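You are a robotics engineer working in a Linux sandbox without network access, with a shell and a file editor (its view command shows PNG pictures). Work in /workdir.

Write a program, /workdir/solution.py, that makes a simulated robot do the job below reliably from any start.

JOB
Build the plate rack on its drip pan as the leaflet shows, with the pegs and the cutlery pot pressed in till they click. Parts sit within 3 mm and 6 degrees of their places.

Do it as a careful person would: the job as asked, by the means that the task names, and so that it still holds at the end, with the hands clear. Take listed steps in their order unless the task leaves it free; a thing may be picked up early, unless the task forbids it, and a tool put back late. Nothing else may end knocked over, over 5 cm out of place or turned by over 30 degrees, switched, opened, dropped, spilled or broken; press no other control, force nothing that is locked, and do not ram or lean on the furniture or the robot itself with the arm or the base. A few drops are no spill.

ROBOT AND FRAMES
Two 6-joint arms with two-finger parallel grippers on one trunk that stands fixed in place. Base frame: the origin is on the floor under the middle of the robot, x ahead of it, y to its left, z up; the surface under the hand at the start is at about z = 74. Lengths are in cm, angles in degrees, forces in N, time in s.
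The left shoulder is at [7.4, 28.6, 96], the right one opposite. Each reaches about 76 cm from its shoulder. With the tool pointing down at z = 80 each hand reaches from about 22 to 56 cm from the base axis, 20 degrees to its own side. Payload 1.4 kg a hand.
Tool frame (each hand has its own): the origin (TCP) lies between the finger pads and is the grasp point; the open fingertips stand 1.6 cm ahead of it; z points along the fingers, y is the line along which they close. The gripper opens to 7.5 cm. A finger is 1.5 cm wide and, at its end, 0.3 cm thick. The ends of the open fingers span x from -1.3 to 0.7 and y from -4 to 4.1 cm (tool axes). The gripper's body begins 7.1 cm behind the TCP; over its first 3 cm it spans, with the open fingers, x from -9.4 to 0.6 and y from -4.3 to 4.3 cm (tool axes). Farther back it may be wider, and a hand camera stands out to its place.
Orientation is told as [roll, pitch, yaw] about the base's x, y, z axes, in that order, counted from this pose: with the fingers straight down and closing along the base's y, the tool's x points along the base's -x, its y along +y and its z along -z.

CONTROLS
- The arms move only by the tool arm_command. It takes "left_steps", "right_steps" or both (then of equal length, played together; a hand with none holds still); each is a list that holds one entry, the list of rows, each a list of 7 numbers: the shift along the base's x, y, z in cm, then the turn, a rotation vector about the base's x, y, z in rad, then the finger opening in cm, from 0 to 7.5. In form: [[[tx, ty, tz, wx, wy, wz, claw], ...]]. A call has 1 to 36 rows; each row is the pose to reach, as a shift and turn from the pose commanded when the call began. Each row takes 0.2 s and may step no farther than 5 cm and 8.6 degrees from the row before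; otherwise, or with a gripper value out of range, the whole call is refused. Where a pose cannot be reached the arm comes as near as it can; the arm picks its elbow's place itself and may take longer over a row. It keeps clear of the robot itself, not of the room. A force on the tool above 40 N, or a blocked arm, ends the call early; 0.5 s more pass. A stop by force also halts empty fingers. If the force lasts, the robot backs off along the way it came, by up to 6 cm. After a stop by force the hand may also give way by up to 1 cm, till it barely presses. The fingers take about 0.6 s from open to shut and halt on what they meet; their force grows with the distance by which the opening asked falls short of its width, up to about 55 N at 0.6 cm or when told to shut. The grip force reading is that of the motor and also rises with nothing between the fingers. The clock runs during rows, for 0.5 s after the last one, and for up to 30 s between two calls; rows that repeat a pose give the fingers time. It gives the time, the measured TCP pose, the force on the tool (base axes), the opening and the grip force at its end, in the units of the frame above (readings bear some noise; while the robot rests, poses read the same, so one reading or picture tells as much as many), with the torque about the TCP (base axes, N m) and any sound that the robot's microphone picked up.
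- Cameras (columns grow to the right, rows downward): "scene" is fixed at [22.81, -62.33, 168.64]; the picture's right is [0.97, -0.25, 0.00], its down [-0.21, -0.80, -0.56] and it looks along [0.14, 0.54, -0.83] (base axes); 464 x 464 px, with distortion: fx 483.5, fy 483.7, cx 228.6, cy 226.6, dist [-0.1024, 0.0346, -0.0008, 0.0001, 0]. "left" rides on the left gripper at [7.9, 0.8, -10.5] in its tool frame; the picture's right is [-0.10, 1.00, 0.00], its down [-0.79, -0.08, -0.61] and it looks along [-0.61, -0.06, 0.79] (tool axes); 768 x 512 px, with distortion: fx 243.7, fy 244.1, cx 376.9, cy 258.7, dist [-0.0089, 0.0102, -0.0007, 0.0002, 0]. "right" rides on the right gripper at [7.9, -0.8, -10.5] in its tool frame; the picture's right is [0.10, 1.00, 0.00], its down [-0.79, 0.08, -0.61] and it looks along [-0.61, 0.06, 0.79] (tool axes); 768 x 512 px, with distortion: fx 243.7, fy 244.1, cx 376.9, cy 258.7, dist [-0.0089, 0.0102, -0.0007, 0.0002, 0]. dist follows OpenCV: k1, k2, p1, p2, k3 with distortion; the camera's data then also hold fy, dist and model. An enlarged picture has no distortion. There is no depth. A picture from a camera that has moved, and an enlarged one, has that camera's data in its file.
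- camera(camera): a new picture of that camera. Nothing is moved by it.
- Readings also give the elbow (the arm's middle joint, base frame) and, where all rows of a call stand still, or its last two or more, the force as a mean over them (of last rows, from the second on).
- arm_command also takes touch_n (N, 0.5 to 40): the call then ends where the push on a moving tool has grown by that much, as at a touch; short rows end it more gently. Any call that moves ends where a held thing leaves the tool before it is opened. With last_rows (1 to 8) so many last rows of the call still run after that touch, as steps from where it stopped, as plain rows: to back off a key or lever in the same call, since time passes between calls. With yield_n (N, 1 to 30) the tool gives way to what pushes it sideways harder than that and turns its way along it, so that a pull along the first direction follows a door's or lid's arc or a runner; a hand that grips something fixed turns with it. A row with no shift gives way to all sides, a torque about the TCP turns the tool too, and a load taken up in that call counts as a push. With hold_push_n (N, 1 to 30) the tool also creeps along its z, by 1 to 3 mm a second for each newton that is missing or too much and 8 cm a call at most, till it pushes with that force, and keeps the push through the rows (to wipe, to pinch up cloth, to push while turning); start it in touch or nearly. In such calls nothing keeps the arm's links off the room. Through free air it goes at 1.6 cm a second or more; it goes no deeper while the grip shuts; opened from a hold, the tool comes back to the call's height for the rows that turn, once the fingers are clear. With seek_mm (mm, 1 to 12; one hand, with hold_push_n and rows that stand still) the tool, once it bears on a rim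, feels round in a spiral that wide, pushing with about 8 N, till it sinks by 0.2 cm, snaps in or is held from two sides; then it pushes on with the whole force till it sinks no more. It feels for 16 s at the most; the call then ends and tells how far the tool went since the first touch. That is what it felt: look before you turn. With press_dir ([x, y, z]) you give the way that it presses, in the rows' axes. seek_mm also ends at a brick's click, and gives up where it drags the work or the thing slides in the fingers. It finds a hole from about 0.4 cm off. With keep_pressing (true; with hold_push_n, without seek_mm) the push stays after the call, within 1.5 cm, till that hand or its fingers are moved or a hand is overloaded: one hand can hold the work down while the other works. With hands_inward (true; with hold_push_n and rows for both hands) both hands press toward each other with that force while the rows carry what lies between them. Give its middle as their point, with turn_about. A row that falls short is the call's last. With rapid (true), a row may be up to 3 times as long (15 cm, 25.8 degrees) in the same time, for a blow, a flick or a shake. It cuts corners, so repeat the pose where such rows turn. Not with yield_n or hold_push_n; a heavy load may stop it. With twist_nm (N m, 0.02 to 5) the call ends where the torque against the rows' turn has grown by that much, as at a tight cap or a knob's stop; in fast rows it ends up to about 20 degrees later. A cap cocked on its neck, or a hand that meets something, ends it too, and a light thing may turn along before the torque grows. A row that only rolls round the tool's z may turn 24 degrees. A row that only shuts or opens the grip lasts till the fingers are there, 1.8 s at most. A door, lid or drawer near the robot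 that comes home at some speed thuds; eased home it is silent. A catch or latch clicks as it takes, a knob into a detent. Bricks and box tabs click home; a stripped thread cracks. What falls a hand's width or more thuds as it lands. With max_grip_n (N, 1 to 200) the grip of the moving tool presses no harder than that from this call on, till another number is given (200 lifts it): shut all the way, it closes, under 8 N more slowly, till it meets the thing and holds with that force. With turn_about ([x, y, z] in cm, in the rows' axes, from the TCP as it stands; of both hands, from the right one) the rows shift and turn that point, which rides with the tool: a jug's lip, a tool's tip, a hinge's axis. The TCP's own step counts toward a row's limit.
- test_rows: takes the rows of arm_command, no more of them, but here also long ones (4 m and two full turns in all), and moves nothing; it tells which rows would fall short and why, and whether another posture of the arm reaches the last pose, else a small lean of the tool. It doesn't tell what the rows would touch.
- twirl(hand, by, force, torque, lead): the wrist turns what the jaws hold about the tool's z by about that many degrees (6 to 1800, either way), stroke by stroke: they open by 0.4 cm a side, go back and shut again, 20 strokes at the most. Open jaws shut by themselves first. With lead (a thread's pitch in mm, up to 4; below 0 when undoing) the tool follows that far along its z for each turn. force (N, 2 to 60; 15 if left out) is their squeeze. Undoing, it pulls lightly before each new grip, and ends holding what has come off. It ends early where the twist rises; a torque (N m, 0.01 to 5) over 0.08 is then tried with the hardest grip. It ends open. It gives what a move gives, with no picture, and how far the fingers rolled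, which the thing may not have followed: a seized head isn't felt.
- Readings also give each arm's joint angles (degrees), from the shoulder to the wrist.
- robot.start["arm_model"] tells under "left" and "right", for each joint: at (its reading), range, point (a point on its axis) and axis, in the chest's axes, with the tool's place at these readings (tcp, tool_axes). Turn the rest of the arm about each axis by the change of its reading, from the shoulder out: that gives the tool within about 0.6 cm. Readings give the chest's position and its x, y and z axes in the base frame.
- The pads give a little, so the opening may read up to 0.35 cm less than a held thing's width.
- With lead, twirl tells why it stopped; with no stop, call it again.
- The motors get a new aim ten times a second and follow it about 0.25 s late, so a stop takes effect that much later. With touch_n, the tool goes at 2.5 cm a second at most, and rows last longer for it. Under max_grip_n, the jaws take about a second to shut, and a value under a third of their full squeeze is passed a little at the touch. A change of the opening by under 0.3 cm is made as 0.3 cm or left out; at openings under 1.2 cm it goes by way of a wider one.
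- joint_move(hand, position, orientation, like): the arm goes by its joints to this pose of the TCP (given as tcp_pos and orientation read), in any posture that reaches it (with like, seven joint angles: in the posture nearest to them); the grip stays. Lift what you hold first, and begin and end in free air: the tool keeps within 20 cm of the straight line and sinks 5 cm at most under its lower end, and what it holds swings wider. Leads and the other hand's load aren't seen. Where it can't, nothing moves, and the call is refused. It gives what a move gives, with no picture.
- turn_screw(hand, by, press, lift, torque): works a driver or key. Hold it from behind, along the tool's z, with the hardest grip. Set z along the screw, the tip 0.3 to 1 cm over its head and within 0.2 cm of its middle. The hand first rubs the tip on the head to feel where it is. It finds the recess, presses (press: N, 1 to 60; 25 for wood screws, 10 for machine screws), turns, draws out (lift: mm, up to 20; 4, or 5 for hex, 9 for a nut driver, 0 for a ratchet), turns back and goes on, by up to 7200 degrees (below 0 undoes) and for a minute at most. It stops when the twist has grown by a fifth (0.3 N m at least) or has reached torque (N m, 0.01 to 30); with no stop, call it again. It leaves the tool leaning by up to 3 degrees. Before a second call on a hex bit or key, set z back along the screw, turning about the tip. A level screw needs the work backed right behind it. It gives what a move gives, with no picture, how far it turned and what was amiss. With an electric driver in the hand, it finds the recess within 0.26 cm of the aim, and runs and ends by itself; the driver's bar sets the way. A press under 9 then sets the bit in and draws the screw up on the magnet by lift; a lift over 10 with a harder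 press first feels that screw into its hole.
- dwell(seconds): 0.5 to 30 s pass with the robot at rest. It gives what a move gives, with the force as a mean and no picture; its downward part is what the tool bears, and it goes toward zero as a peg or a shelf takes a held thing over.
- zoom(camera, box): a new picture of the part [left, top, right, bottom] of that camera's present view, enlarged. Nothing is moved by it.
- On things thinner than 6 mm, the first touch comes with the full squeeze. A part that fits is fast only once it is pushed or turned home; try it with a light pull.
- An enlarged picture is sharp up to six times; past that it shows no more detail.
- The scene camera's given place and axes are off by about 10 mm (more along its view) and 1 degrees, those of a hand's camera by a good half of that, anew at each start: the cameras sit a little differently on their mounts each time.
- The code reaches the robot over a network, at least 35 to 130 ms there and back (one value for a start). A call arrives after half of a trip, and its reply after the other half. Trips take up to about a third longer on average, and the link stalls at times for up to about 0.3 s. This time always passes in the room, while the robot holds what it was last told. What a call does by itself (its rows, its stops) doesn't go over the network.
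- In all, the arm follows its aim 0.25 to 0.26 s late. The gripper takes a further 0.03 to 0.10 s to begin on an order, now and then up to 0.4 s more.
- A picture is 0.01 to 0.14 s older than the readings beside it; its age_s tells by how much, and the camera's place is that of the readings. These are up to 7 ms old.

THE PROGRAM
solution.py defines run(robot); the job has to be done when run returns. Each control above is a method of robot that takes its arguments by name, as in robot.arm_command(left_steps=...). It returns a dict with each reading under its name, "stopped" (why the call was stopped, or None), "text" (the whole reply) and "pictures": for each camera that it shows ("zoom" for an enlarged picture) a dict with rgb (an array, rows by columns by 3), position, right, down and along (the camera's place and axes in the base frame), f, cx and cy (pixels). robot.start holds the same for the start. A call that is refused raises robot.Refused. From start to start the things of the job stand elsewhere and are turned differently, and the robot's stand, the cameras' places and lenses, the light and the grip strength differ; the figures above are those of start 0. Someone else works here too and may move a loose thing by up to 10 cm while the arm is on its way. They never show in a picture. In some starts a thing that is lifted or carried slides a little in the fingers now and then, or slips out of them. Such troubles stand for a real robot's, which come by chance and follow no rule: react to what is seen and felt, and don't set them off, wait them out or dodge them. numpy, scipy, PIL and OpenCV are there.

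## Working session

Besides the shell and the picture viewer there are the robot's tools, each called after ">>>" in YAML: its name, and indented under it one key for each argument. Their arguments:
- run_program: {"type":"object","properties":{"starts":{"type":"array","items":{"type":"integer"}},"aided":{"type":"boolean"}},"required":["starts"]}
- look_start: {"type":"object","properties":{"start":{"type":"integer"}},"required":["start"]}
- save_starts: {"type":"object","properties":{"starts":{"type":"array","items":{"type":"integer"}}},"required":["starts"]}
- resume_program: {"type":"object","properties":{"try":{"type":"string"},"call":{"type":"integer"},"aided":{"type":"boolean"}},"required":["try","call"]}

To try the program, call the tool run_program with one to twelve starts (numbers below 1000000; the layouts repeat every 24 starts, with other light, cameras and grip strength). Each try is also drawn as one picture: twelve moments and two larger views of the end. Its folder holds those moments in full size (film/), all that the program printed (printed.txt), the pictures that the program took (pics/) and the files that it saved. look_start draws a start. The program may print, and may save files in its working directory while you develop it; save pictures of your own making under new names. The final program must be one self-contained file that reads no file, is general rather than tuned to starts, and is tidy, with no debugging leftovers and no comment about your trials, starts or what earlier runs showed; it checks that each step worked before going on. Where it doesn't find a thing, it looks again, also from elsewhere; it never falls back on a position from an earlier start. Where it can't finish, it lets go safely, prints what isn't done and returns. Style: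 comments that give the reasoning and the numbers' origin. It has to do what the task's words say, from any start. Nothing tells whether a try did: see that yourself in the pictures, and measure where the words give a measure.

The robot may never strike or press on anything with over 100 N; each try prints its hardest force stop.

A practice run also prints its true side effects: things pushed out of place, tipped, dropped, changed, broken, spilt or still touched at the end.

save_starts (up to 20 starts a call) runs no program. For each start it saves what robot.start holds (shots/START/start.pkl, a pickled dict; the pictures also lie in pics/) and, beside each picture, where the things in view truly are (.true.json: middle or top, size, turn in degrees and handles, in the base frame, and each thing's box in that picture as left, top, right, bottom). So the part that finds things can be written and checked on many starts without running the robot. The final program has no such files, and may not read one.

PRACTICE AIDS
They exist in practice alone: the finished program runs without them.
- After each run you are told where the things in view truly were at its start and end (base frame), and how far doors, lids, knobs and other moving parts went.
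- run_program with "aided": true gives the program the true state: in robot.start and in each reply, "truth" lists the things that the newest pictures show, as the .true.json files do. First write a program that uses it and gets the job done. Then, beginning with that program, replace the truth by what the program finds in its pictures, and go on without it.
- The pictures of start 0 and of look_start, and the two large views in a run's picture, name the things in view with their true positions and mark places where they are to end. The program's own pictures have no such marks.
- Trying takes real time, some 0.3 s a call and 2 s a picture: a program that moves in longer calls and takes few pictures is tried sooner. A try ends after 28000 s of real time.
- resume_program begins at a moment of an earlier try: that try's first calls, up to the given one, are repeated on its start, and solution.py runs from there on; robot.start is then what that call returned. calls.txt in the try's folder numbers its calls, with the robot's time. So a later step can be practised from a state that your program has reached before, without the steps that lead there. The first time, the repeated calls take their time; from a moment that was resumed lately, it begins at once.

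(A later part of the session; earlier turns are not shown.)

```bash
cd /workdir; cat src/h_grasp.py src/i_find.py
```

```text
# ---------------------------------------------------------------------------------------------
# Ways to hold the parts, and to pass them from hand to hand
# ---------------------------------------------------------------------------------------------

LIFT, BACK = 3.0, 7.0  # cm that a part rises to come free, and that the empty hand comes from along its fingers
HAND_OVER = 3.0        # what passing a part costs, in the units of the other costs
FORCES = (7, 13, 18, 22, 26, 30, 34)  # N to press with, one after the other; the task gives 6 to 30 for a push fit


class Handling:
    """How a kind of part is held: the least and the most that the fingers span on it, how much
    wider they open, the turns about its z that leave it looking the same, and the grasps. Each
    grasp is the tool's pose in the part's frame, with a cost for carrying and one for fitting."""

    def __init__(self, widths, spare, spins, grasps):
        self.widths, self.opening = widths, min(FULL_OPEN, max(widths) + spare)
        self.spins = np.array([pose(rotation=yawed(spin)) for spin in spins])
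        self.grasps, self.carrying, self.fitting = (np.array(column) for column in zip(*grasps))

    def fills(self, width):
        """Whether the fingers may be holding such a part; the pads give by up to 0.35 cm."""
        return min(self.widths) - 0.5 < width < max(self.widths) + 0.3

    def fits(self, grasp):
        """Whether the fingers come from far enough above the part to fit it."""
        return grasp[2, 2] < -0.3


def from_above(x, heading, lean, tips):
    """A tool pose over the point x of a part's length, with the fingertips' lowest corner at the height `tips`."""
    tilt = math.radians(lean)
    return tool_pose([x, 0, tips + 1.6 * math.cos(tilt) + 0.6 * abs(math.sin(tilt))], heading, lean)


def bar_grasps(reach):
    """Across the bar, with the fingertips 5 mm above its underside."""
    return [(from_above(x, heading, lean, 0.5), 0.02 * abs(lean - 10) + 0.012 * x * x, 0.01 * abs(lean - 10) + 0.05 * abs(x))
            for heading in (0, 180) for x in np.linspace(-reach, reach, 9) for lean in (-25, -12, 0, 10, 20, 30, 40, 48)]


def fallen_grasps(size, xs):
    """For a bar that lies on its side, clear of any pins. The other hand has to take it over."""
    return [(inv(on_side(size, side)) @ from_above(x, heading, lean, 0.6), 1 + 0.02 * abs(lean - 10), np.inf)
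            for side in (-1, 1) for heading in (0, 180) for x in xs for lean in (-12, 10, 35)]


def pin_grasps():
    """A foot that lies across the way of the arm, too far off for a steep hand or too near the chest, by a pin."""
    return [(tool_pose([x, 0, FOOT[2] + 0.7], heading, lean) @ pose((-0.3, 0, -1.2)),
             2.0 + 0.02 * abs(lean) + 0.2 * abs(x), 1.0 + 0.1 * abs(x))
            for x in PIN_X for heading in (60, 90, 120) for lean in (-35, -22, -10, 5, 25, 35, 45)]


def upright_grasps(heights, leans):
    """From above. At a lean of 11 degrees the softest joint, the wrist's pitch, stands right over the push."""
    return [(tool_pose([0, 0, z], 0, lean), 0.15 * k, 0.02 * abs(lean - 15) + 0.0006 * (lean - 15) ** 2)
            for k, z in enumerate(heights) for lean in leans]


def side_grasps(heights, radius):
    """For a round part that lies, with the fingertips 2.5 mm above what it lies on or higher.
    They don't serve to press it home, so the other hand has to take it over."""
    tools = [(from_above(0, 0, lean, max(-1.6, 0.25 - radius)), 0.3 + 0.02 * abs(lean - 10)) for lean in (-15, 0, 15, 30, 42)]
    return [(pose(z * UP, turn([0, side * math.pi / 2, 0])) @ tool, cost, np.inf)
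            for z in heights for side in (-1, 1) for tool, cost in tools]


ROUND = range(0, 360, 10)
LEANS = (-12, 0, 15, 25, 33, 40, 46, 52, 57, 62)
HANDLING = {
    "foot": Handling([2 * PIN_RADIUS, FOOT[1]], 1.8, (0, 180), bar_grasps(8) + pin_grasps() + fallen_grasps(FOOT, (-3.4, 3.4))),
    "plain rail": Handling(RAIL[1:], 1.8, (0, 180), bar_grasps(12) + fallen_grasps(RAIL, (-5, 0, 5))),
    "green rail": Handling(RAIL[1:], 1.8, (0,), bar_grasps(12) + fallen_grasps(RAIL, (-5, 0, 5))),
    "long peg": Handling([2 * PEG_RADIUS], 1.9, ROUND, upright_grasps((7.5, 9.2), LEANS) + side_grasps((1.2, 2.6, 4.8, 7, 8.4, 9.8), PEG_RADIUS)),
    "short peg": Handling([2 * PEG_RADIUS, 2 * CAP_RADIUS], 1.7, ROUND,
                          upright_grasps([PEG_HEIGHT["short peg"] - CAP_HEIGHT / 2], LEANS) + side_grasps((1.2, 3, 5.8), PEG_RADIUS)),
    "pot": Handling([2 * POT_RADIUS], 1.7, ROUND, upright_grasps((6.6, 7.6), LEANS[:7]) + side_grasps((2.2, 4, 6.5), POT_RADIUS)),
}


def backed(tools, distance):
    return tools @ pose(-distance * UP)


def strain(arm, tools, margin=1.0):
    """A cost for nearness to the joints' limits and for a bent wrist; inf where out of reach."""
    q = arm.joints_for(tools)
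    slack = arm.linkage.slack(q)
    return np.where(slack > 4 * margin, 6 / np.maximum(slack, 3) + 0.3 * norm(q[..., 4:]), np.inf)


def tightness(clearance):
    return np.where(clearance > 0.2, 0.3 / np.maximum(clearance, 0.2), np.inf)


def blindness(arm, tools, points):
    """A cost for the share of a part's points that the chest hides from the hand's camera; inf
    if it hides the table at the fingertips as they come in or when they are there."""
    eyes = (np.array([tools, backed(tools, BACK)]) @ arm.mount)[..., :3, 3]
    hidden = np.mean([CHEST.hides(np.tile(point - [1, 0, 1], (len(tools), 1)), eyes[0]) for point in points], 0)
    return np.where(np.any([CHEST.hides(tools[:, :3, 3] - [1.5, 0, 2.5], eye) for eye in eyes], 0), np.inf, 6 * hidden)


def pushing_aims(arm, tools, force, through):
    """The joint readings to command for a push. With a leaning hand they aim several cm beyond its pose."""
    q = arm.joints_for(tools)
    return q - arm.linkage.push_torques(q, force, through) / STIFFNESS


def feebleness(arm, tools, through):
    """A cost for each of the hardest pushes that the robot would decline, its aim being in the chest or out of range."""
    aims = np.array([pushing_aims(arm, tools, force, through) for force in FORCES[-3:]])
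    free = np.array([nearness(CHEST, arm.linkage.chain(q)[0], hand_balls(FULL_OPEN)[-8:]) for q in aims])
    return [8, 2, 0.5] @ ((free < 0.5) | (arm.linkage.slack(aims) < 0))


def stances(arm, room, kind, frame, grasps, margin=1.0, pressed=False):
    """For each grasp of a part that rests at this pose: the cost of its best spin, and that spin.
    Plans keep the full margins, so that a grasp that turns out a little off still serves."""
    how = HANDLING[kind]
    tools, hand = frame @ how.spins @ grasps[:, None], hand_balls(how.opening)
    passed = np.array([tools, raised(tools, LIFT / 2), raised(tools, LIFT), backed(tools, BACK / 2), backed(tools, BACK)])
    # The fingers must point down and close about level.
    cost, within = np.full(tools.shape[:2], np.inf), (tools[..., 2, 2] < -0.3) & (abs(tools[..., 2, 1]) < 0.5)
    cost[within] = strain(arm, passed[:, within], margin).max(0) + 3 * abs(tools[within][:, 2, 1])
    within = np.isfinite(cost)
    if within.any():
        free = room.clearance(arm, passed[:, within].reshape(-1, 4, 4), hand).reshape(len(passed), -1).min(0)
        cost[within] += tightness(free + 0.6 * (1 - margin)) + blindness(arm, tools[within], apply(frame, SHAPES[kind].balls()[::3, :3]))
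        if pressed:
            cost[within] += feebleness(arm, tools[within], frame[:3, 3])
        for tried in arm.tried:  # what failed once is shunned, within about 2 cm and 12 degrees
            off = (tools[within] - tried)[:, :3] / [0.3, 0.3, 0.3, 2]
            cost[within] += 1.5 * np.exp(-(off ** 2).sum((1, 2)))
    return cost.min(1), how.spins[cost.argmin(1)]


def meeting_poses(arm):
    """Tool poses high over the middle of the table, in which an arm can offer a part."""
    side = math.copysign(1, arm.linkage.base[1])
    tools = np.array([tool_pose([x, 4 * side, z], -side * heading, lean) @ pose(rotation=yawed(roll))
                      for x, z in ((31, 100), (38, 102)) for heading in (20, 55, 90) for lean in (15, 40, 65, 90)
                      for roll in (-90, -45, 0, 45, 90)])
    cost = np.maximum(strain(arm, tools), strain(arm, backed(tools, BACK)))
    return tools[cost < 1.2], cost[cost < 1.2]


def takeovers(giver, taker, kind, grasp):
    """The giver holds a part by this grasp. For each meeting pose, and each grasp and spin of the
    taker: the cost of taking it over there. Also returns the meeting poses."""
    how = HANDLING[kind]
    theirs, (meetings, cost) = how.spins @ how.grasps[:, None], meeting_poses(giver)
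    hand, free = hand_balls(how.opening), np.full(theirs.shape[:2], FAR)
    hand = np.r_[hand, hand_balls(min(how.widths))[hand[:, 2] > -4]]
    for mine, other in ((0, 0), (0, 2), (2, 0), (0, BACK), (BACK, 0)):
        tools = inv(backed(grasp, mine)) @ backed(theirs[free > 0.5], other)
        free[free > 0.5] = np.minimum(free[free > 0.5], nearness(Balls(hand), tools, hand))
    out = cost[:, None, None] + 2 * tightness(free - 0.29) + HAND_OVER + how.carrying[:, None]
    for costs, meeting in zip(out, meetings):
        tools = meeting @ inv(grasp) @ theirs[np.isfinite(costs)]
        costs[np.isfinite(costs)] += np.maximum(strain(taker, tools), strain(taker, backed(tools, BACK)))
    return out, meetings


# ---------------------------------------------------------------------------------------------
# Finding a thing whose place is unknown
# ---------------------------------------------------------------------------------------------

TABLE_LOW, TABLE_HIGH = np.array([8, -70]), np.array([82, 86])  # all that the arms can get at
PLAN_LEVEL, PLAN_SCALE = TABLE_Z + 1.8, 8  # plans are drawn for the height of a rail, at 8 pixels a cm
ON_SOMETHING = TABLE_Z + 0.4               # midway between the table and a board
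RISES = np.arange(-0.4, 4.5, 0.6)          # cm from there to where a part may lie, up to the top of the rails
CLUTTER = 64                               # of 255: how well lines meet edges or ridges by chance
CONVINCING = 0.40                          # things rate 0.55 to 0.8 where they are, and under 0.4 elsewhere


def edge_cues(plan):
    return plan.edge_maps(4)


def ridge_cues(plan):
    """Like the edge maps: how much more orange each spot is than both its sides, 1.1 cm off. A peg is
    more so than the board by 7 or more in any light, and by 35 than the pan or the table."""
    tint, layers = cv2.GaussianBlur(plan.lab @ np.float32([0, 0.34, 0.94]) / LAB_UNIT, (0, 0), 2)[::2, ::2], []
    for angle in np.arange(EDGE_BINS) * math.pi / EDGE_BINS:
        aside = 1.1 * PLAN_SCALE / 2 * np.array([math.sin(angle), math.cos(angle)])
        sides = [ndimage.shift(tint, sign * aside, order=1, mode="nearest") for sign in (-1, 1)]
        contrast = np.maximum(0, tint - np.maximum(*sides))
        layers.append(255 * contrast / (contrast + 5))
    return np.uint8(layers)


def dot_cues(plan):
    """How thickly small dark dots lie, for every fourth pixel: the pot is known by its holes."""
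    light = cv2.GaussianBlur(plan.lab[..., 0] / LAB_UNIT, (0, 0), 0.7)
    xx, yy, xy = (cv2.Sobel(light, -1, *order, scale=0.25) for order in ((2, 0), (0, 2), (1, 1)))
    hollow = np.maximum(0, (xx + yy) / 2 - np.hypot((xx - yy) / 2, xy)) ** 2 * (plan.covered == 0)
    return cv2.GaussianBlur(hollow / (hollow + 4), (0, 0), 1.5 * PLAN_SCALE)[None, ::4, ::4]


class Look:
    """What a kind of thing is sought by: its resting poses, the likeliest first, and how unsure they are (in its
    own axes); the lines that show from above at one height, and the cues that they meet there; the turns
    that these lines cannot tell; the tilts (degrees) at which it may lie on other things; and whether it is green."""

    def __init__(self, rests, cov, rows, cues=edge_cues, turns=(0,), tilts=(), sweep=180, least=0.3, green=None):
        self.rests, self.cov, self.rows, self.cues, self.green = rests, cov, rows, cues, green
        self.turns, self.tilts, self.sweep, self.least = turns, tilts, sweep, least


def top_rows(kind, z):
    rows = SHAPES[kind].outline(np.array([0, 0, 1000.0]))
    return rows[(abs(rows[:, 2] - z) < 0.01) & (abs(rows[:, 5]) < 0.1)]


def lying(radius, middle):
    """A round part on its side, with its axis along x and the point `middle` of that axis over the origin."""
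    return pose((-middle, 0, ON_SOMETHING + radius), turn([0, math.pi / 2, 0]))


def bar_look(kind, size, roll, green=False):
    """A bar lies flat, or rolled by about `roll` degrees along the edge of a board, or on its side after a fall."""
    rolled = [pose(1.5 * UP, turn([math.radians(side * roll), 0, 0])) @ pose(-1.5 * UP) for side in (0, -1, 1)]
    rests = [raised(rest, ON_SOMETHING) for rest in rolled + [on_side(size, side) for side in (-1, 1)]]
    return Look(rests, spread(0.5, (0.4 * roll, 2, 2)), top_rows(kind, size[2]), turns=(0, 180) if green else (0,),
                tilts=(0, 4, -4, 8, -8, 13, -13, 20, -20), green=green)


def peg_look(wood):
    """By the length of its bare wood. It may lean on the pot or on the pegs that still stand."""
    return Look([lying(PEG_RADIUS, (wood - TENON) / 2)], spread((0.5, 0.4, 1.0), (4, 6, 0.1)), stroke([(0, 0, -TENON), (0, 0, wood)], (0, 1, 0)),
                ridge_cues, (0, 180), (0, 7, -7, 14, -14, 22, -22, 32, -32, 45, -45))


FLAT = spread((0.6, 0.6, 0.02), (0.02, 0.02, 2))
LOOKS = {
    "pan": Look([pose(TABLE_Z * UP)], FLAT, top_rows("pan", PAN_RIM)),
    "stand": Look([pose(TABLE_Z * UP)], FLAT, top_rows("stand", BOARD[2]), sweep=360),
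    "foot": bar_look("foot", FOOT, 22),
    "plain rail": bar_look("plain rail", RAIL, 16),
    "green rail": bar_look("plain rail", RAIL, 16, green=True),
    "long peg": peg_look(PEG_HEIGHT["long peg"]),
    "short peg": peg_look(PEG_HEIGHT["short peg"] - CAP_HEIGHT),
    "pot": Look([lying(POT_RADIUS, POT_HEIGHT / 2)], spread((0.4, 0.8, 0.8), (12, 3, 0.1)), None, dot_cues, range(0, 360, 20), least=0.07),
}


def plan_of(view, solids, cues):
    """The view as from a camera in the same place that looks straight down, so that a flat outline
    looks alike wherever it lies. The known solids are masked, except the flat ones that others lie on."""
    foot = view.eye[:2, 3]
    low, high = np.maximum(TABLE_LOW, foot.round() - 48), np.minimum(TABLE_HIGH, foot.round() + 48)
    x, y = np.meshgrid(np.arange(low[0], high[0], 1 / PLAN_SCALE), np.arange(high[1], low[1], -1 / PLAN_SCALE))
    pixels = view.project(np.dstack([x, y, 0 * x + PLAN_LEVEL]))
    plan = View({"rgb": view.sample(pixels, view.rgb), "f": PLAN_SCALE * (view.eye[2, 3] - PLAN_LEVEL),
                 "cx": PLAN_SCALE * (foot[0] - low[0]), "cy": PLAN_SCALE * (high[1] - foot[1])},
                pose(view.eye[:3, 3], np.diag([1, -1, -1])))
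    plan.faint, plan.covered = view.faint, np.uint8(~view.shows(pixels))
    corners = np.array(list(itertools.product((-1, 1), repeat=3)))
    for shape, frame in solids:
        for middle, half in zip(shape.middles, shape.halves):
            points = np.minimum(apply(frame, middle + corners * (half + 0.15)), [np.inf, np.inf, view.eye[2, 3] - 8])
            if half[2] > 0.5:
                cv2.fillConvexPoly(plan.covered, cv2.convexHull(plan.project(points).astype(np.int32)), 1)
    plan.cues = cues(plan)
    del plan.rgb, plan.lab  # some twenty plans are kept at once
    return plan


def line_scores(look, plan, yaws):
    """How well the lines meet their cues, for each yaw and every fourth pixel. What is masked gets
    the score of plain clutter, so that a thing is neither lost nor made up there."""
    pad, (height, width) = 25 * PLAN_SCALE // 2, plan.cues.shape[1:]
    maps = np.pad(np.where(plan.covered[::2, ::2], np.uint8(CLUTTER), plan.cues), ((0, 0), (pad, pad), (pad, pad)),
                  constant_values=CLUTTER)
    rows = look.rows[::len(look.rows) // 110 + 1]
    scores = np.zeros((len(yaws), height // 2, width // 2), np.float32)
    for score, yaw in zip(scores, yaws):
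        at, normal, _, _ = plan.lay_out(rows, pose((*plan.eye[:2, 3], 0), yawed(yaw)) @ look.rests[0])
        for layer, (x, y) in zip(edge_bins(normal), np.round((at - plan.centre) / 2).astype(int).clip(-pad, pad) + pad):
            score += maps[layer, y:y + height:2, x:x + width:2]
    return scores / (255 * len(rows))


def is_green(view, points):
    """By their hue: bare wood has 70 to 100 degrees in Lab, the green rail about 175."""
    pixels = view.project(points)
    shown = view.shows(pixels)
    return shown.any() and (yaw_of(np.median(view.sample(pixels[:, None], view.lab)[shown, 0, 1:], 0)) - 45) % 360 > 90


def sightings(look, view, plan):
    """The eight best spots in the view's plan, as scores and poses on the floor."""
    yaws = np.arange(0, look.sweep, 3.0)
    scores = plan.cues if look.rows is None else line_scores(look, plan, yaws)
    level = apply(look.rests[0], (0, 0, 0) if look.rows is None else look.rows[0, :3])[2]
    peaks = np.argwhere((scores == ndimage.maximum_filter(scores, (7, 5, 5), mode="wrap")) & (scores > look.least))
    spots = [(scores[k, y, x], pose((*plan.on_level((4 * x + 0.5, 4 * y + 0.5), level)[:2], 0), yawed(yaws[k])))
             for k, y, x in peaks[np.argsort(-scores[tuple(peaks.T)])[:60]]]
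    top = np.linspace((-9, -0.7, level), (9, 0.7, level), 40)
    return [(score, spot) for score, spot in spots if look.green in (None, is_green(view, apply(spot, top)))][:8]


def lifted(look, spot, eye, plans):
    """One view can't tell how high a sighting lies or how it slopes, so it is slid and tilted along
    the eye's lines of sight. Returns the best score over all the plans, and the spot that has it."""
    rows = moved_rows(look.rests[0], look.rows[::len(look.rows) // 45 + 1])
    level, along = rows[0, 2], spot[:3, 0]
    middle = apply(spot, level * UP)
    sight = (eye - middle) / (eye - middle)[2]
    upward, moves = sight - (sight @ along) * along, np.array(list(itertools.product(RISES, np.radians(look.tilts))))
    spots = np.array([aligned(pose(middle + rise * sight, yawed(yaw_of(way))), 0, way) @ pose(-level * UP)
                      for rise, tilt in moves for way in [along + math.tan(tilt) * upward]])
    points, ahead = riding(spots, rows), riding(spots, rows[:, :3] + 0.1 * rows[:, 3:6])
    met, count = 0, 1.5  # what shows in few views scores less
    for plan in plans:
        at = plan.project(points)
        layers = edge_bins((plan.project(ahead) - at).reshape(-1, 2)[:, ::-1] * [1, -1]).reshape(at.shape[:2])
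        weight = plan.shows(at) * min(1, 40 / norm(plan.eye[:3, 3] - middle)) ** 2  # far views are blurred
        x, y = np.moveaxis(at.clip(0, plan.size - 1).astype(int) // 2, -1, 0)
        met, count = met + (weight * (plan.cues[layers, y, x] - float(CLUTTER))).mean(1), count + weight.mean(1)
    # Lying flat and low is the likeliest, and nothing reaches into the table.
    scores = met / count / 255 - abs(moves) @ [0.008, 0.08] - (points[..., 2].min(1) < level - 0.8)
    return scores.max(), spots[scores.argmax()]


def replay(views):
    """Each view in turn, while its arm is thought of as being where it took it."""
    for view in views:
        arm, now = view.arm, view.arm.q
        arm.q = view.q
        arm.unsettle(0)
        view.eye = arm.eye
        yield view
        arm.q = now
        arm.unsettle(0)


def rating(world, thing, views, room):
    """Fit the thing in the first view and, if it shows there, in the next three. Tells how well its outline
    and its marks meet edges. It rates lower if little of it shows, or far off its sighting; the other views have to agree."""
    if not all([world.see(thing, view, firm=True) for view in replay(views[:1])]):
        return 0
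    first = thing.last_fit
    fits = [(True, first)] + [(world.see(thing, view, firm=True), thing.last_fit) for view in replay(views[1:4])]
    balls = thing.shape.balls()
    sunk = room.distance(apply(thing.frame, 0.6 * thing.shape.middles[:1]))[0] < -0.1
    if sunk or (room.distance(apply(thing.frame, balls[:, :3])) - balls[:, 3]).min() > BOARD[2] + 0.7:
        return 0  # nothing lies inside another thing, or floats higher than a board would hold it
    met, marked = np.hstack([[fit.met, fit.marked] for _, fit in fits if fit])
    marked = marked if marked.any() else 1 - marked
    value = math.sqrt(met.sum() / (len(met) + 30) * (met @ marked) / (marked.sum() + 10)) - 0.002 * first.surprise
    if value > CONVINCING:
        fits += [(world.see(thing, view, firm=True), thing.last_fit) for view in replay(views[4:])]
    return value * (np.mean([shown for shown, fit in fits if fit]) > 0.45)


def candidates(look, views, solids):
    """Distinct spots, the likeliest first, each with the view that showed it and the others, the nearest first."""
    plans = [plan_of(view, solids, look.cues) for view in replay(views)]
    seen = [(*(lifted(look, spot, plan.eye[:3, 3], plans) if look.tilts else (score, spot)), view)
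            for view, plan in zip(views, plans) for score, spot in sightings(look, view, plan)]
    taken = []
    for _, spot, view in sorted(seen, key=lambda sighting: -sighting[0]):
        middle = apply(spot, PLAN_LEVEL * UP)
        if sum(norm(middle - other) < 2.5 and abs(way @ spot[:3, 1]) < 0.12 for other, way in taken) < 2:
            taken.append((middle, spot[:3, 0]))
            yield spot, sorted(views, key=lambda other: (other is not view, not other.shows(other.project(middle), 20),
                                                         norm(other.eye[:3, 3] - middle)))


def find(world, thing, views, solids):
    """Enter the thing where the views show its kind best, among the known solids; tells whether they do show it."""
    look, before, last = LOOKS[thing.kind], world.state(), thing.frame
    spots, best, state = list(itertools.islice(candidates(look, views, solids), 12)), 0, None
    for rest in look.rests:
        for count, ((spot, order), yaw) in enumerate(itertools.product(spots, look.turns), 1):
            thing.frame = frame = spot @ pose(rotation=yawed(yaw)) @ rest
            world.enter(thing, in_axes(frame) @ look.cov @ in_axes(frame).T + spread((0.5, 0.5, 0), 0))
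            value = rating(world, thing, order, Room(solids))
            trust = value * 0.75 ** sum(norm(thing.frame[:3, 3] - point) < 2 for point in thing.given_up)
            if value > CONVINCING and trust > best:
                best, state = trust, world.state()
            world.revert(before)
            if best > CONVINCING and count >= 6 and yaw == look.turns[-1]:
                break
        if best > PLAIN:
            break
    thing.frame = last
    world.revert(state or before)
    return state is not None


def agreement(world, views):
    """How many outline points of all the known things meet edges in the views."""
    return sum(thing.last_fit.score for view in replay(views) for thing in world.things if world.see(thing, view, firm=True))


def review(world, views):
    """Go over the views twice more with open mind. The first of them were read with the arms' errors
    still unknown, and an edge that was mistaken then would otherwise hold the filter off the truth."""
    for _ in range(2):
        for arm in {view.arm for view in views}:
            joints = arm.slot[:MOUNT.start]
            world.cov[np.ix_(joints, joints)] += ARM_PRIOR[:MOUNT.start, :MOUNT.start] / 4
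        for thing in world.things:
            world.loosen([thing], LOOKS[thing.kind].cov / 4)
        for view in replay(views):
            for thing in world.things:
                world.see(thing, view, firm=True)
```

```bash
cd /workdir; cat src/d_view.py src/e_world.py
```

```text
# ---------------------------------------------------------------------------------------------
# Pictures, and fitting outlines to their edges
# ---------------------------------------------------------------------------------------------

EDGE_BINS = 8          # directions that edges are sorted into
EDGE_WORTH = 40        # the errors along an outline are alike, so it counts as this many points at most
SWELL = 0.04           # cm by which shading and blur may make a whole outline seem wider or narrower
LAB_UNIT = np.float32(128)  # colours are kept as whole numbers, since a survey holds twenty pictures
DICE = np.random.default_rng(0)


def camera_pose(picture):
    axes = np.column_stack([picture["right"], picture["down"], picture["along"]])
    return pose(picture["position"], Rotation.from_matrix(axes).as_matrix())


def edge_bins(normals):
    return np.round(np.arctan2(normals[:, 1], normals[:, 0]) * EDGE_BINS / math.pi).astype(int) % EDGE_BINS


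class Fit:
    """How a part lies in a picture: the step from where it was expected, that step's covariance and
    chi-square, how well each outline point met an edge (0 to 1), and which of the points are marks."""

    def __init__(self, step, cov, surprise, met, marked):
        self.step, self.cov, self.surprise, self.met, self.marked = step, cov, surprise, met, marked
        self.support, self.score = met.mean(), met @ (1 + marked)
        self.marks = met[marked].mean() if marked.sum() > 8 else self.support


class View:
    """An enlarged (hence undistorted) picture and the pose `eye` of the camera that took it."""

    def __init__(self, picture, eye):
        self.rgb, self.eye = np.ascontiguousarray(picture["rgb"], np.uint8), eye
        self.f, self.centre = float(picture["f"]), np.array([picture["cx"], picture["cy"]], float) - 0.33
        self.size = np.array(self.rgb.shape[1::-1])
        # Hue counts more than lightness, because shadows draw edges in lightness alone.
        lab = cv2.cvtColor(self.rgb.astype(np.float32) / 255, cv2.COLOR_RGB2Lab) * np.float32([1, 1.5, 1.5])
        lab = cv2.GaussianBlur(lab, (0, 0), 0.9)
        self.lab = np.int16(LAB_UNIT * lab)
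        grain = max(0.1, float(np.median(norm(lab[::4, 2::4] - lab[::4, :-2:4]))) / 2)
        self.faint = 2.5 * grain + 0.3  # the contrast at which an edge counts half
        self.covered = np.zeros(self.rgb.shape[:2], np.uint8)
        self.arm = self.q = None  # which arm took it, and at what joint readings

    def pixels(self, local):
        """Where points given in the camera's frame show."""
        return self.centre + self.f * local[..., :2] / np.maximum(local[..., 2:], 0.1)

    def project(self, points):
        return self.pixels(apply(inv(self.eye), points))

    def on_level(self, pixels, z):
        """The points at height z that show at these pixels."""
        flat = (np.asarray(pixels, float) - self.centre) / self.f
        ray = np.concatenate([flat, np.ones_like(flat[..., :1])], -1) @ self.eye[:3, :3].T
        return self.eye[:3, 3] + ray * ((z - self.eye[2, 3]) / np.minimum(ray[..., 2:], -1e-3))

    def cover_gripper(self, mount, opening, margin):
        """Mask the fingers and the palm; mount is the camera's pose in the tool's frame."""
        finger = np.r_[FINGER, [(0.6, 2.7, -6.3), (0.6, 0, -6.3), (-7, 0, -4.3)]] + [0, opening / 2, 0]
        palm = [(0.8, y, z) for y in (-5, 5) for z in (-5.3, -9)]
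        self.covered[:] = 0
        for part in (finger, finger * [1, -1, 1], palm):
            corners = apply(inv(mount), part)
            corners = np.concatenate([corners + [dx, dy, 0] for dx in (-margin, margin) for dy in (-margin, margin)])
            cv2.fillConvexPoly(self.covered, cv2.convexHull(self.pixels(corners).astype(np.int32)), 1)

    def shows(self, pixels, margin=3):
        inside = ((pixels >= margin) & (pixels < self.size - 1 - margin)).all(-1)
        at = np.where(inside[..., None], pixels, 0).astype(int)
        return inside & (self.covered[at[..., 1], at[..., 0]] == 0)

    def sample(self, pixels, image):
        flat = pixels.reshape(len(pixels), -1, 2).astype(np.float32)
        values = cv2.remap(image, flat, None, cv2.INTER_LINEAR, borderMode=cv2.BORDER_REPLICATE)
        return values.reshape(pixels.shape[:-1] + values.shape[2:])

    def lay_out(self, rows, frame):
        """For outline rows of a part at this pose: their pixels, outward normals, pixels per cm,
        and the pixels' shift with a step of the part."""
        seen = inv(self.eye) @ frame
        local = apply(seen, rows[:, :3])
        at, depth = self.pixels(local), np.maximum(local[:, 2:], 0.1)
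        normal = unit(self.pixels(local + 0.01 * rows[:, 3:6] @ seen[:3, :3].T) - at)[:, ::-1] * [1, -1]
        outward = self.pixels(local + 0.01 * rows[:, 6:9] @ seen[:3, :3].T) - at
        normal *= np.where((normal * outward).sum(1) < 0, -1, 1)[:, None]
        shift = (self.eye[:3, :2].T - (local[:, :2] / depth)[..., None] * self.eye[:3, 2]) * (self.f / depth)[..., None]
        lever = rows[:, :3] @ frame[:3, :3].T
        return at, normal, self.f / depth[:, 0], np.concatenate([shift, np.cross(lever[:, None], shift)], -1)

    def edges(self):
        """At half size, for each direction: how good an edge (0 to 255) there is."""
        small = cv2.resize(self.lab, None, fx=0.5, fy=0.5, interpolation=cv2.INTER_AREA) / LAB_UNIT
        gx, gy = cv2.Sobel(small, -1, 1, 0, scale=1 / 12), cv2.Sobel(small, -1, 0, 1, scale=1 / 12)
        xx, xy, yy = (gx * gx).sum(2), (gx * gy).sum(2), (gy * gy).sum(2)
        angles = np.arange(EDGE_BINS) * math.pi / EDGE_BINS
        across = np.sqrt(np.abs([c * c * xx + 2 * c * s * xy + s * s * yy
                                 for c, s in zip(np.cos(angles).tolist(), np.sin(angles).tolist())]))
        contrast = np.maximum(0, across - 1.5 * np.roll(across, EDGE_BINS // 2, 0))
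        return np.uint8(255 * contrast / (contrast + self.faint) * (self.covered[::2, ::2] == 0))

    @functools.lru_cache(12)
    def edge_maps(self, reach):
        """Likewise, the best edge within `reach` pixels."""
        disc = cv2.getStructuringElement(cv2.MORPH_ELLIPSE, (2 * (reach // 3) + 1,) * 2)
        return np.array([cv2.GaussianBlur(cv2.dilate(layer, disc), (0, 0), reach / 5) for layer in self.edges])

    def search(self, rows, frame, prior):
        """The step, drawn from the prior covariance, that lays the outline best on the edges.
        Many are tried on blurred edges, then the best are varied on ever sharper ones."""
        rows = rows[::len(rows) // 160 + 1]
        at, normal, _, shift = self.lay_out(rows, frame)
        stiffness, root = np.einsum("nij,nik->jk", shift, shift) / len(rows), np.linalg.cholesky(prior)
        widths = np.sqrt(np.abs(np.linalg.eigvalsh(root.T @ stiffness @ root)))
        if widths.max() < 1.5:
            return np.zeros(6)
        bins = edge_bins(normal)
        reach = next((r for r in (2, 4, 8) if np.maximum(1, 3 * widths / r).prod() < 3000), 16)
        count = int(min(6000, 100 + 2 * np.maximum(1, 3 * widths / reach).prod()))
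        steps, weights = 1.3 * DICE.standard_normal((count, 6)) @ root.T, 1 + rows[:, 10]
        steps[0] = 0
        while True:
            maps = self.edge_maps(reach)
            x, y = ((at[:, k] + steps @ shift[:, k].T + 0.5).clip(0, self.size[k] - 1).astype(int) // 2 for k in (0, 1))
            score = maps[bins, y, x] @ weights / (255 * weights.sum())
            score -= 0.002 * (np.linalg.solve(root, steps.T) ** 2).sum(0)
            best = steps[np.argsort(-score)[:30]]
            if reach == 1:
                return best[0]
            reach //= 2
            near = np.linalg.cholesky(np.linalg.inv(np.linalg.inv(prior) + stiffness / (0.7 * reach) ** 2))
            steps = np.r_[best, np.repeat(best, 30, 0) + DICE.standard_normal((900, 6)) @ near.T]

    def edges_near(self, at, normal, shade, reach):
        """The offsets along the normals and the strengths (0 to 1) of the three best edges near each point."""
        offsets = np.arange(-reach - 2, reach + 3)
        across = at[:, None] + offsets[:, None] * normal[:, None]
        aside = np.array([-1.2, 0, 1.2])[:, None] * (normal[:, ::-1] * [1, -1])[:, None]
        profile = self.sample(across[:, :, None] + aside[:, None], self.lab).mean(2) / LAB_UNIT
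        slope = (profile[:, 2:] - profile[:, :-2]) / 2
        contrast = np.where(shade[:, None] == 0, norm(slope), np.maximum(1e-3, slope[..., 0] * shade[:, None]))
        before, middle, after = contrast[:, :-2], contrast[:, 1:-1], contrast[:, 2:]
        peak = middle / (middle + self.faint) * ((middle > before) & (middle >= after) & self.shows(across[:, 2:-2]))
        exact = offsets[2:-2] + 0.5 * (after - before) / np.maximum(2 * middle - before - after, 1e-6)
        best = np.argsort(-peak, axis=1)[:, :3]
        peak = np.take_along_axis(peak, best, 1)
        return np.take_along_axis(exact, best, 1) * (peak > 0), peak * (peak > 0.3)

    def fit(self, outline, frame, prior, vague=np.zeros((0, 6))):
        """Fit a part that is expected at `frame`; outline(frame) gives its visible rows. The outline's swell
        and the `vague` steps are further unknowns, so that small faults of the outline don't pass for moves."""
        rows = outline(frame)
        if len(rows) < 15:
            return None
        extra, doubt = np.zeros(1 + len(vague)), np.linalg.inv(block_diag(prior, SWELL ** 2, np.eye(len(vague))))
        step = np.r_[self.search(rows, frame, prior), extra]
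        for reach in (6, 3):
            start = np.r_[step[:6], extra]
            rows = outline(nudged(frame, step[:6]))
            if len(rows) < 15:
                return None
            at, normal, scale, shift = self.lay_out(rows, nudged(frame, step[:6]))
            slope = np.einsum("ni,nij->nj", normal, shift)
            slope = np.c_[slope, scale, slope @ vague.T]
            noise = np.hypot(0.5, 0.02 * scale)  # half a pixel, and 0.2 mm for the shapes' bevels
            offsets, strengths = self.edges_near(at, normal, rows[:, 9], round(reach * np.median(noise)) + 1)
            for blur in np.geomspace(reach / 2, 1, 5):
                miss = (offsets - (slope @ (step - start))[:, None]) / (blur * noise[:, None])
                weight = strengths ** 2 * np.exp(-0.5 * miss ** 2)
                weight *= min(1.0, EDGE_WORTH / len(rows)) / (weight.sum(1, keepdims=True) + 0.05)
                scaled = slope / (blur * noise[:, None])
                cov = np.linalg.inv(doubt + scaled.T @ (scaled * weight.sum(1)[:, None]))
                step = step + cov @ (scaled.T @ (weight * miss).sum(1) - doubt @ step)
        met = (strengths * np.exp(-0.5 * (miss / 1.5) ** 2)).max(1)
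        return Fit(step[:6], cov[:6, :6], step[:6] @ doubt[:6, :6] @ step[:6], met, rows[:, 10] > 0)


# ---------------------------------------------------------------------------------------------
# What is known: one Kalman filter over both arms' errors and the poses of all things
# ---------------------------------------------------------------------------------------------

FIT_FLOOR = spread(0.02, 0.06)   # what no single fit can be surer than, the shapes being approximate
PILE_FLOOR = spread(0.07, 0.25)  # likewise for parts that lie on each other with play and are fitted as one
GATE = 30                        # chi-square of six numbers that chance passes once in 25,000 times
ENOUGH = 0.33                    # share of an outline that meets edges; wrong places give about 0.2
PLAIN = 0.5                      # a share that is believed even where the thing wasn't expected
CLEAR = 0.7                      # a share that no other place will better


class Thing:
    """A part or a fixture. `frame` is in the base frame, or in the tool's while an arm holds it."""

    def __init__(self, kind, frame=None):
        self.kind, self.shape, self.frame = kind, SHAPES[kind], frame
        self.holder, self.slot, self.last_fit, self.riders = None, None, None, []
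        self.origin = self.collar = None  # the pose that it was taken from; a peg's pose in the stand's frame
        self.searches = 0                 # how often the table was searched for it since it went missing
        self.given_up = []                # where it was thought to be, but could not be seen or taken

    def amend(self, step):
        self.frame = nudged(self.frame, step)

    @property
    def pose(self):
        return self.holder.tool @ self.frame if self.holder else self.frame

    def vague(self, eye):
        """Steps that one picture can't tell. Only a peg's width would show how far off it is and how it
        leans toward the eye, and a fault of 0.3 mm in that width would make 5 mm or 5 degrees."""
        sight = unit(self.pose[:3, 3] - eye)
        steps = block_diag(1.5 * sight, 0.2 * unit(np.cross(sight, self.pose[:3, 2])))
        return steps if "peg" in self.kind else steps[:0]

    def quality(self, fit):
        """How well a fit bears the thing out. The marks of round parts are too faint to ask for."""
        return fit.support if "peg" in self.kind or self.kind == "pot" else min(fit.support, fit.marks)


class World:
    def __init__(self):
        self.cov, self.members = np.zeros((0, 0)), []

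    @property
    def things(self):
        return [member for member in self.members if isinstance(member, Thing)]

    def enter(self, member, cov):
        member.slot = np.arange(len(self.cov), len(self.cov) + len(cov))
        self.cov = block_diag(self.cov, cov)
        self.members.append(member)
        return member

    def forget(self, thing):
        self.members.remove(thing)
        self.cov = np.delete(np.delete(self.cov, thing.slot, 0), thing.slot, 1)
        for member in self.members:
            member.slot = member.slot - 6 * (member.slot > thing.slot[0])
        thing.frame, thing.holder = thing.pose, None

    def state(self):
        return self.cov.copy(), [(member, dict(vars(member))) for member in self.members]

    def revert(self, state):
        self.cov, self.members = state[0].copy(), [member for member, _ in state[1]]
        for member, values in state[1]:
            vars(member).update(values)

    def wide(self, slot, matrix):
        """A matrix that acts on one member's numbers, widened to act on all."""
        out = np.zeros((len(matrix), len(self.cov)))
        out[:, slot] = matrix
        return out

    def remap(self, slot, matrix, added=0):
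        """The errors in `slot` become matrix @ (all errors), plus new ones of covariance `added`."""
        rows = matrix @ self.cov
        self.cov[slot], self.cov[:, slot] = rows, rows.T
        self.cov[np.ix_(slot, slot)] = rows @ matrix.T + added

    def loosen(self, things, cov):
        """The things may have moved together; cov is in the axes of the first and about its origin."""
        first = things[0].frame
        lever = sum(self.wide(thing.slot, (carried(thing.frame[:3, 3] - first[:3, 3]) @ in_axes(first)).T)
                    for thing in things)
        self.cov += lever.T @ cov @ lever

    def learn(self, matrix, prior, step, cov):
        """Take in that matrix @ errors, of covariance `prior` so far, is `step` with covariance `cov`."""
        gain = np.linalg.solve(prior, matrix @ self.cov).T
        self.cov -= gain @ (prior - cov) @ gain.T
        self.cov = (self.cov + self.cov.T) / 2
        change = gain @ step
        for member in self.members:
            member.amend(change[member.slot])

    def slopes(self, thing, point):
        """How the errors make a thing step at this point, in the base's axes."""
        own, arm = carried(point - thing.pose[:3, 3]), thing.holder
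        if not arm:
            return self.wide(thing.slot, own)
        return (self.wide(thing.slot, own @ in_axes(arm.tool))
                + self.wide(arm.slot, carried(point - arm.tool[:3, 3]) @ arm.tool_slopes()))

    def assume(self, thing, base, point, step, cov, axes=slice(6)):
        """Take in that the thing lies a step farther from its base than thought, give or take cov."""
        matrix = (self.slopes(thing, point) - self.slopes(base, point))[axes]
        self.learn(matrix, matrix @ self.cov @ matrix.T + cov, step, 0)

    def spawn(self, thing, base, local, cov):
        """Enter a thing that sits at `local` in the frame of a base, give or take cov."""
        thing.frame = base.frame @ local
        self.enter(thing, cov)
        self.remap(thing.slot, self.wide(base.slot, carried(thing.frame[:3, 3] - base.frame[:3, 3])), cov)
        return thing

    def hand_over(self, thing, arm):
        """From now on the thing rides with this arm's tool, or with none."""
        hand, at = arm or thing.holder, thing.pose
        ride = self.wide(hand.slot, carried(at[:3, 3] - hand.tool[:3, 3]) @ hand.tool_slopes())
        own = self.wide(thing.slot, np.eye(6))
        self.remap(thing.slot, in_axes(hand.tool).T @ (own - ride) if arm else in_axes(hand.tool) @ own + ride)
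        thing.holder, thing.frame = arm, inv(hand.tool) @ at if arm else at

    def solids(self, without):
        """All that may be in the way of a look, each with the pose of the base frame in its own."""
        return [(CHEST, pose())] + [(member.shape, inv(member.pose)) for member in self.members if member not in without]

    def outline(self, view, thing, riders=()):
        """A function from a pose of the thing to those of its rows, and of its riders', that nothing known hides."""
        eye, group = view.eye[:3, 3], [(member.shape, inv(thing.pose) @ member.pose) for member in (thing, *riders)]
        others = self.solids((thing, view.arm, *riders))

        def visible(frame):
            rows = np.vstack([moved_rows(local, shape.outline(apply(inv(frame @ local), eye))) for shape, local in group])
            ahead = apply(inv(view.eye) @ frame, rows[:, :3])
            rows = rows[view.shows(view.pixels(ahead)) & (ahead[:, 2] > 3) & (norm(ahead) < 65)]
            for solid, back in [(shape, inv(frame @ local)) for shape, local in group] + others:
                rows = rows[~solid.hides(apply(back @ frame, rows[:, :3]), apply(back, eye))]
            return rows
        return visible

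    def apparent(self, thing, arm, at):
        """How the errors make a thing at this pose seem to step in the arm's camera."""
        matrix = -self.wide(arm.slot, carried(at[:3, 3] - arm.eye[:3, 3]) @ arm.mount_slopes())
        ride = self.wide(arm.slot, carried(at[:3, 3] - arm.tool[:3, 3]) @ arm.tool_slopes())
        return matrix + self.slopes(thing, at[:3, 3]) - ride if thing else matrix

    def see_fingers(self, view):
        """The fingers tell how the camera sits on its mount."""
        arm = view.arm
        rows, matrix = finger_outline(arm.width), self.apparent(None, arm, arm.tool)
        prior = matrix @ self.cov @ matrix.T + spread(0.05, 0.5)
        fit = view.fit(lambda frame: rows, arm.tool, prior)
        if fit.support > 0.6:
            self.learn(matrix, prior, fit.step, fit.cov)
        return fit.support > 0.6

    def see(self, thing, view, astray=None, riders=(), firm=False):
        """Fit a thing, with any riders as one, in the view and learn from it. `astray` is the covariance, in
        the thing's axes, of a move that it may have made unseen; that is only believed if it fits clearly
        better. A thing that shows plainly a little way off is taken to have crept there, unless it is `firm`."""
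        view.eye, at = view.arm.eye, thing.pose
        matrix, outline = self.apparent(thing, view.arm, at), self.outline(view, thing, riders)
        prior = matrix @ self.cov @ matrix.T + (PILE_FLOOR if riders else FIT_FLOOR)
        vague = thing.vague(view.eye[:3, 3])
        fit = view.fit(outline, at, prior, vague)
        if fit and astray is not None and thing.quality(fit) < CLEAR:
            wider = prior + in_axes(at) @ astray @ in_axes(at).T
            other = view.fit(outline, at, wider, vague)
            if other and other.score > 1.15 * fit.score and other.support > fit.support and thing.quality(other) > ENOUGH:
                self.loosen([thing, *riders], astray)
                fit, prior = other, wider
        thing.last_fit = fit
        if not fit or thing.quality(fit) < ENOUGH:
            return False
        if fit.surprise > GATE:
            if firm or thing.quality(fit) < PLAIN:
                return False
            crept = np.outer(fit.step, fit.step)
            self.loosen([thing, *riders], in_axes(at).T @ crept @ in_axes(at))
            prior = prior + crept
        # A long step is taken along slopes that only hold for short ones, so less is learnt from it.
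        bent = spread(0.04 * norm(fit.step[:3]), 0.04 * math.degrees(norm(fit.step[3:])))
        self.learn(matrix, prior + bent, fit.step, fit.cov + 2 * bent)
        return True

    def swap_if_better(self, thing, view, lookalikes):
        """Put a thing that was just seen at one of the poses that look much the same (given in its own
        frame), if its marks show clearly better there. Tells whether they do."""
        outline, loose = self.outline(view, thing, thing.riders), spread(0.25, 1)
        fits = [(view.fit(outline, frame, loose), frame) for frame in thing.frame @ np.array([pose(), *lookalikes])]
        now = fits[0][0]
        better = [(fit, frame) for fit, frame in fits
                  if now and fit and fit.marks > now.marks + 0.08 and fit.support > now.support - 0.03 and fit.score > 0.9 * now.score]
        if better:
            fit, frame = max(better, key=lambda pair: pair[0].marks)
            move = nudged(frame, fit.step) @ inv(thing.frame)
            for member in (thing, *thing.riders):
                self.remap(member.slot, self.slopes(member, (move @ member.frame)[:3, 3]))
                member.frame = move @ member.frame
            self.loosen([thing, *thing.riders], loose)
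        return bool(better)
```

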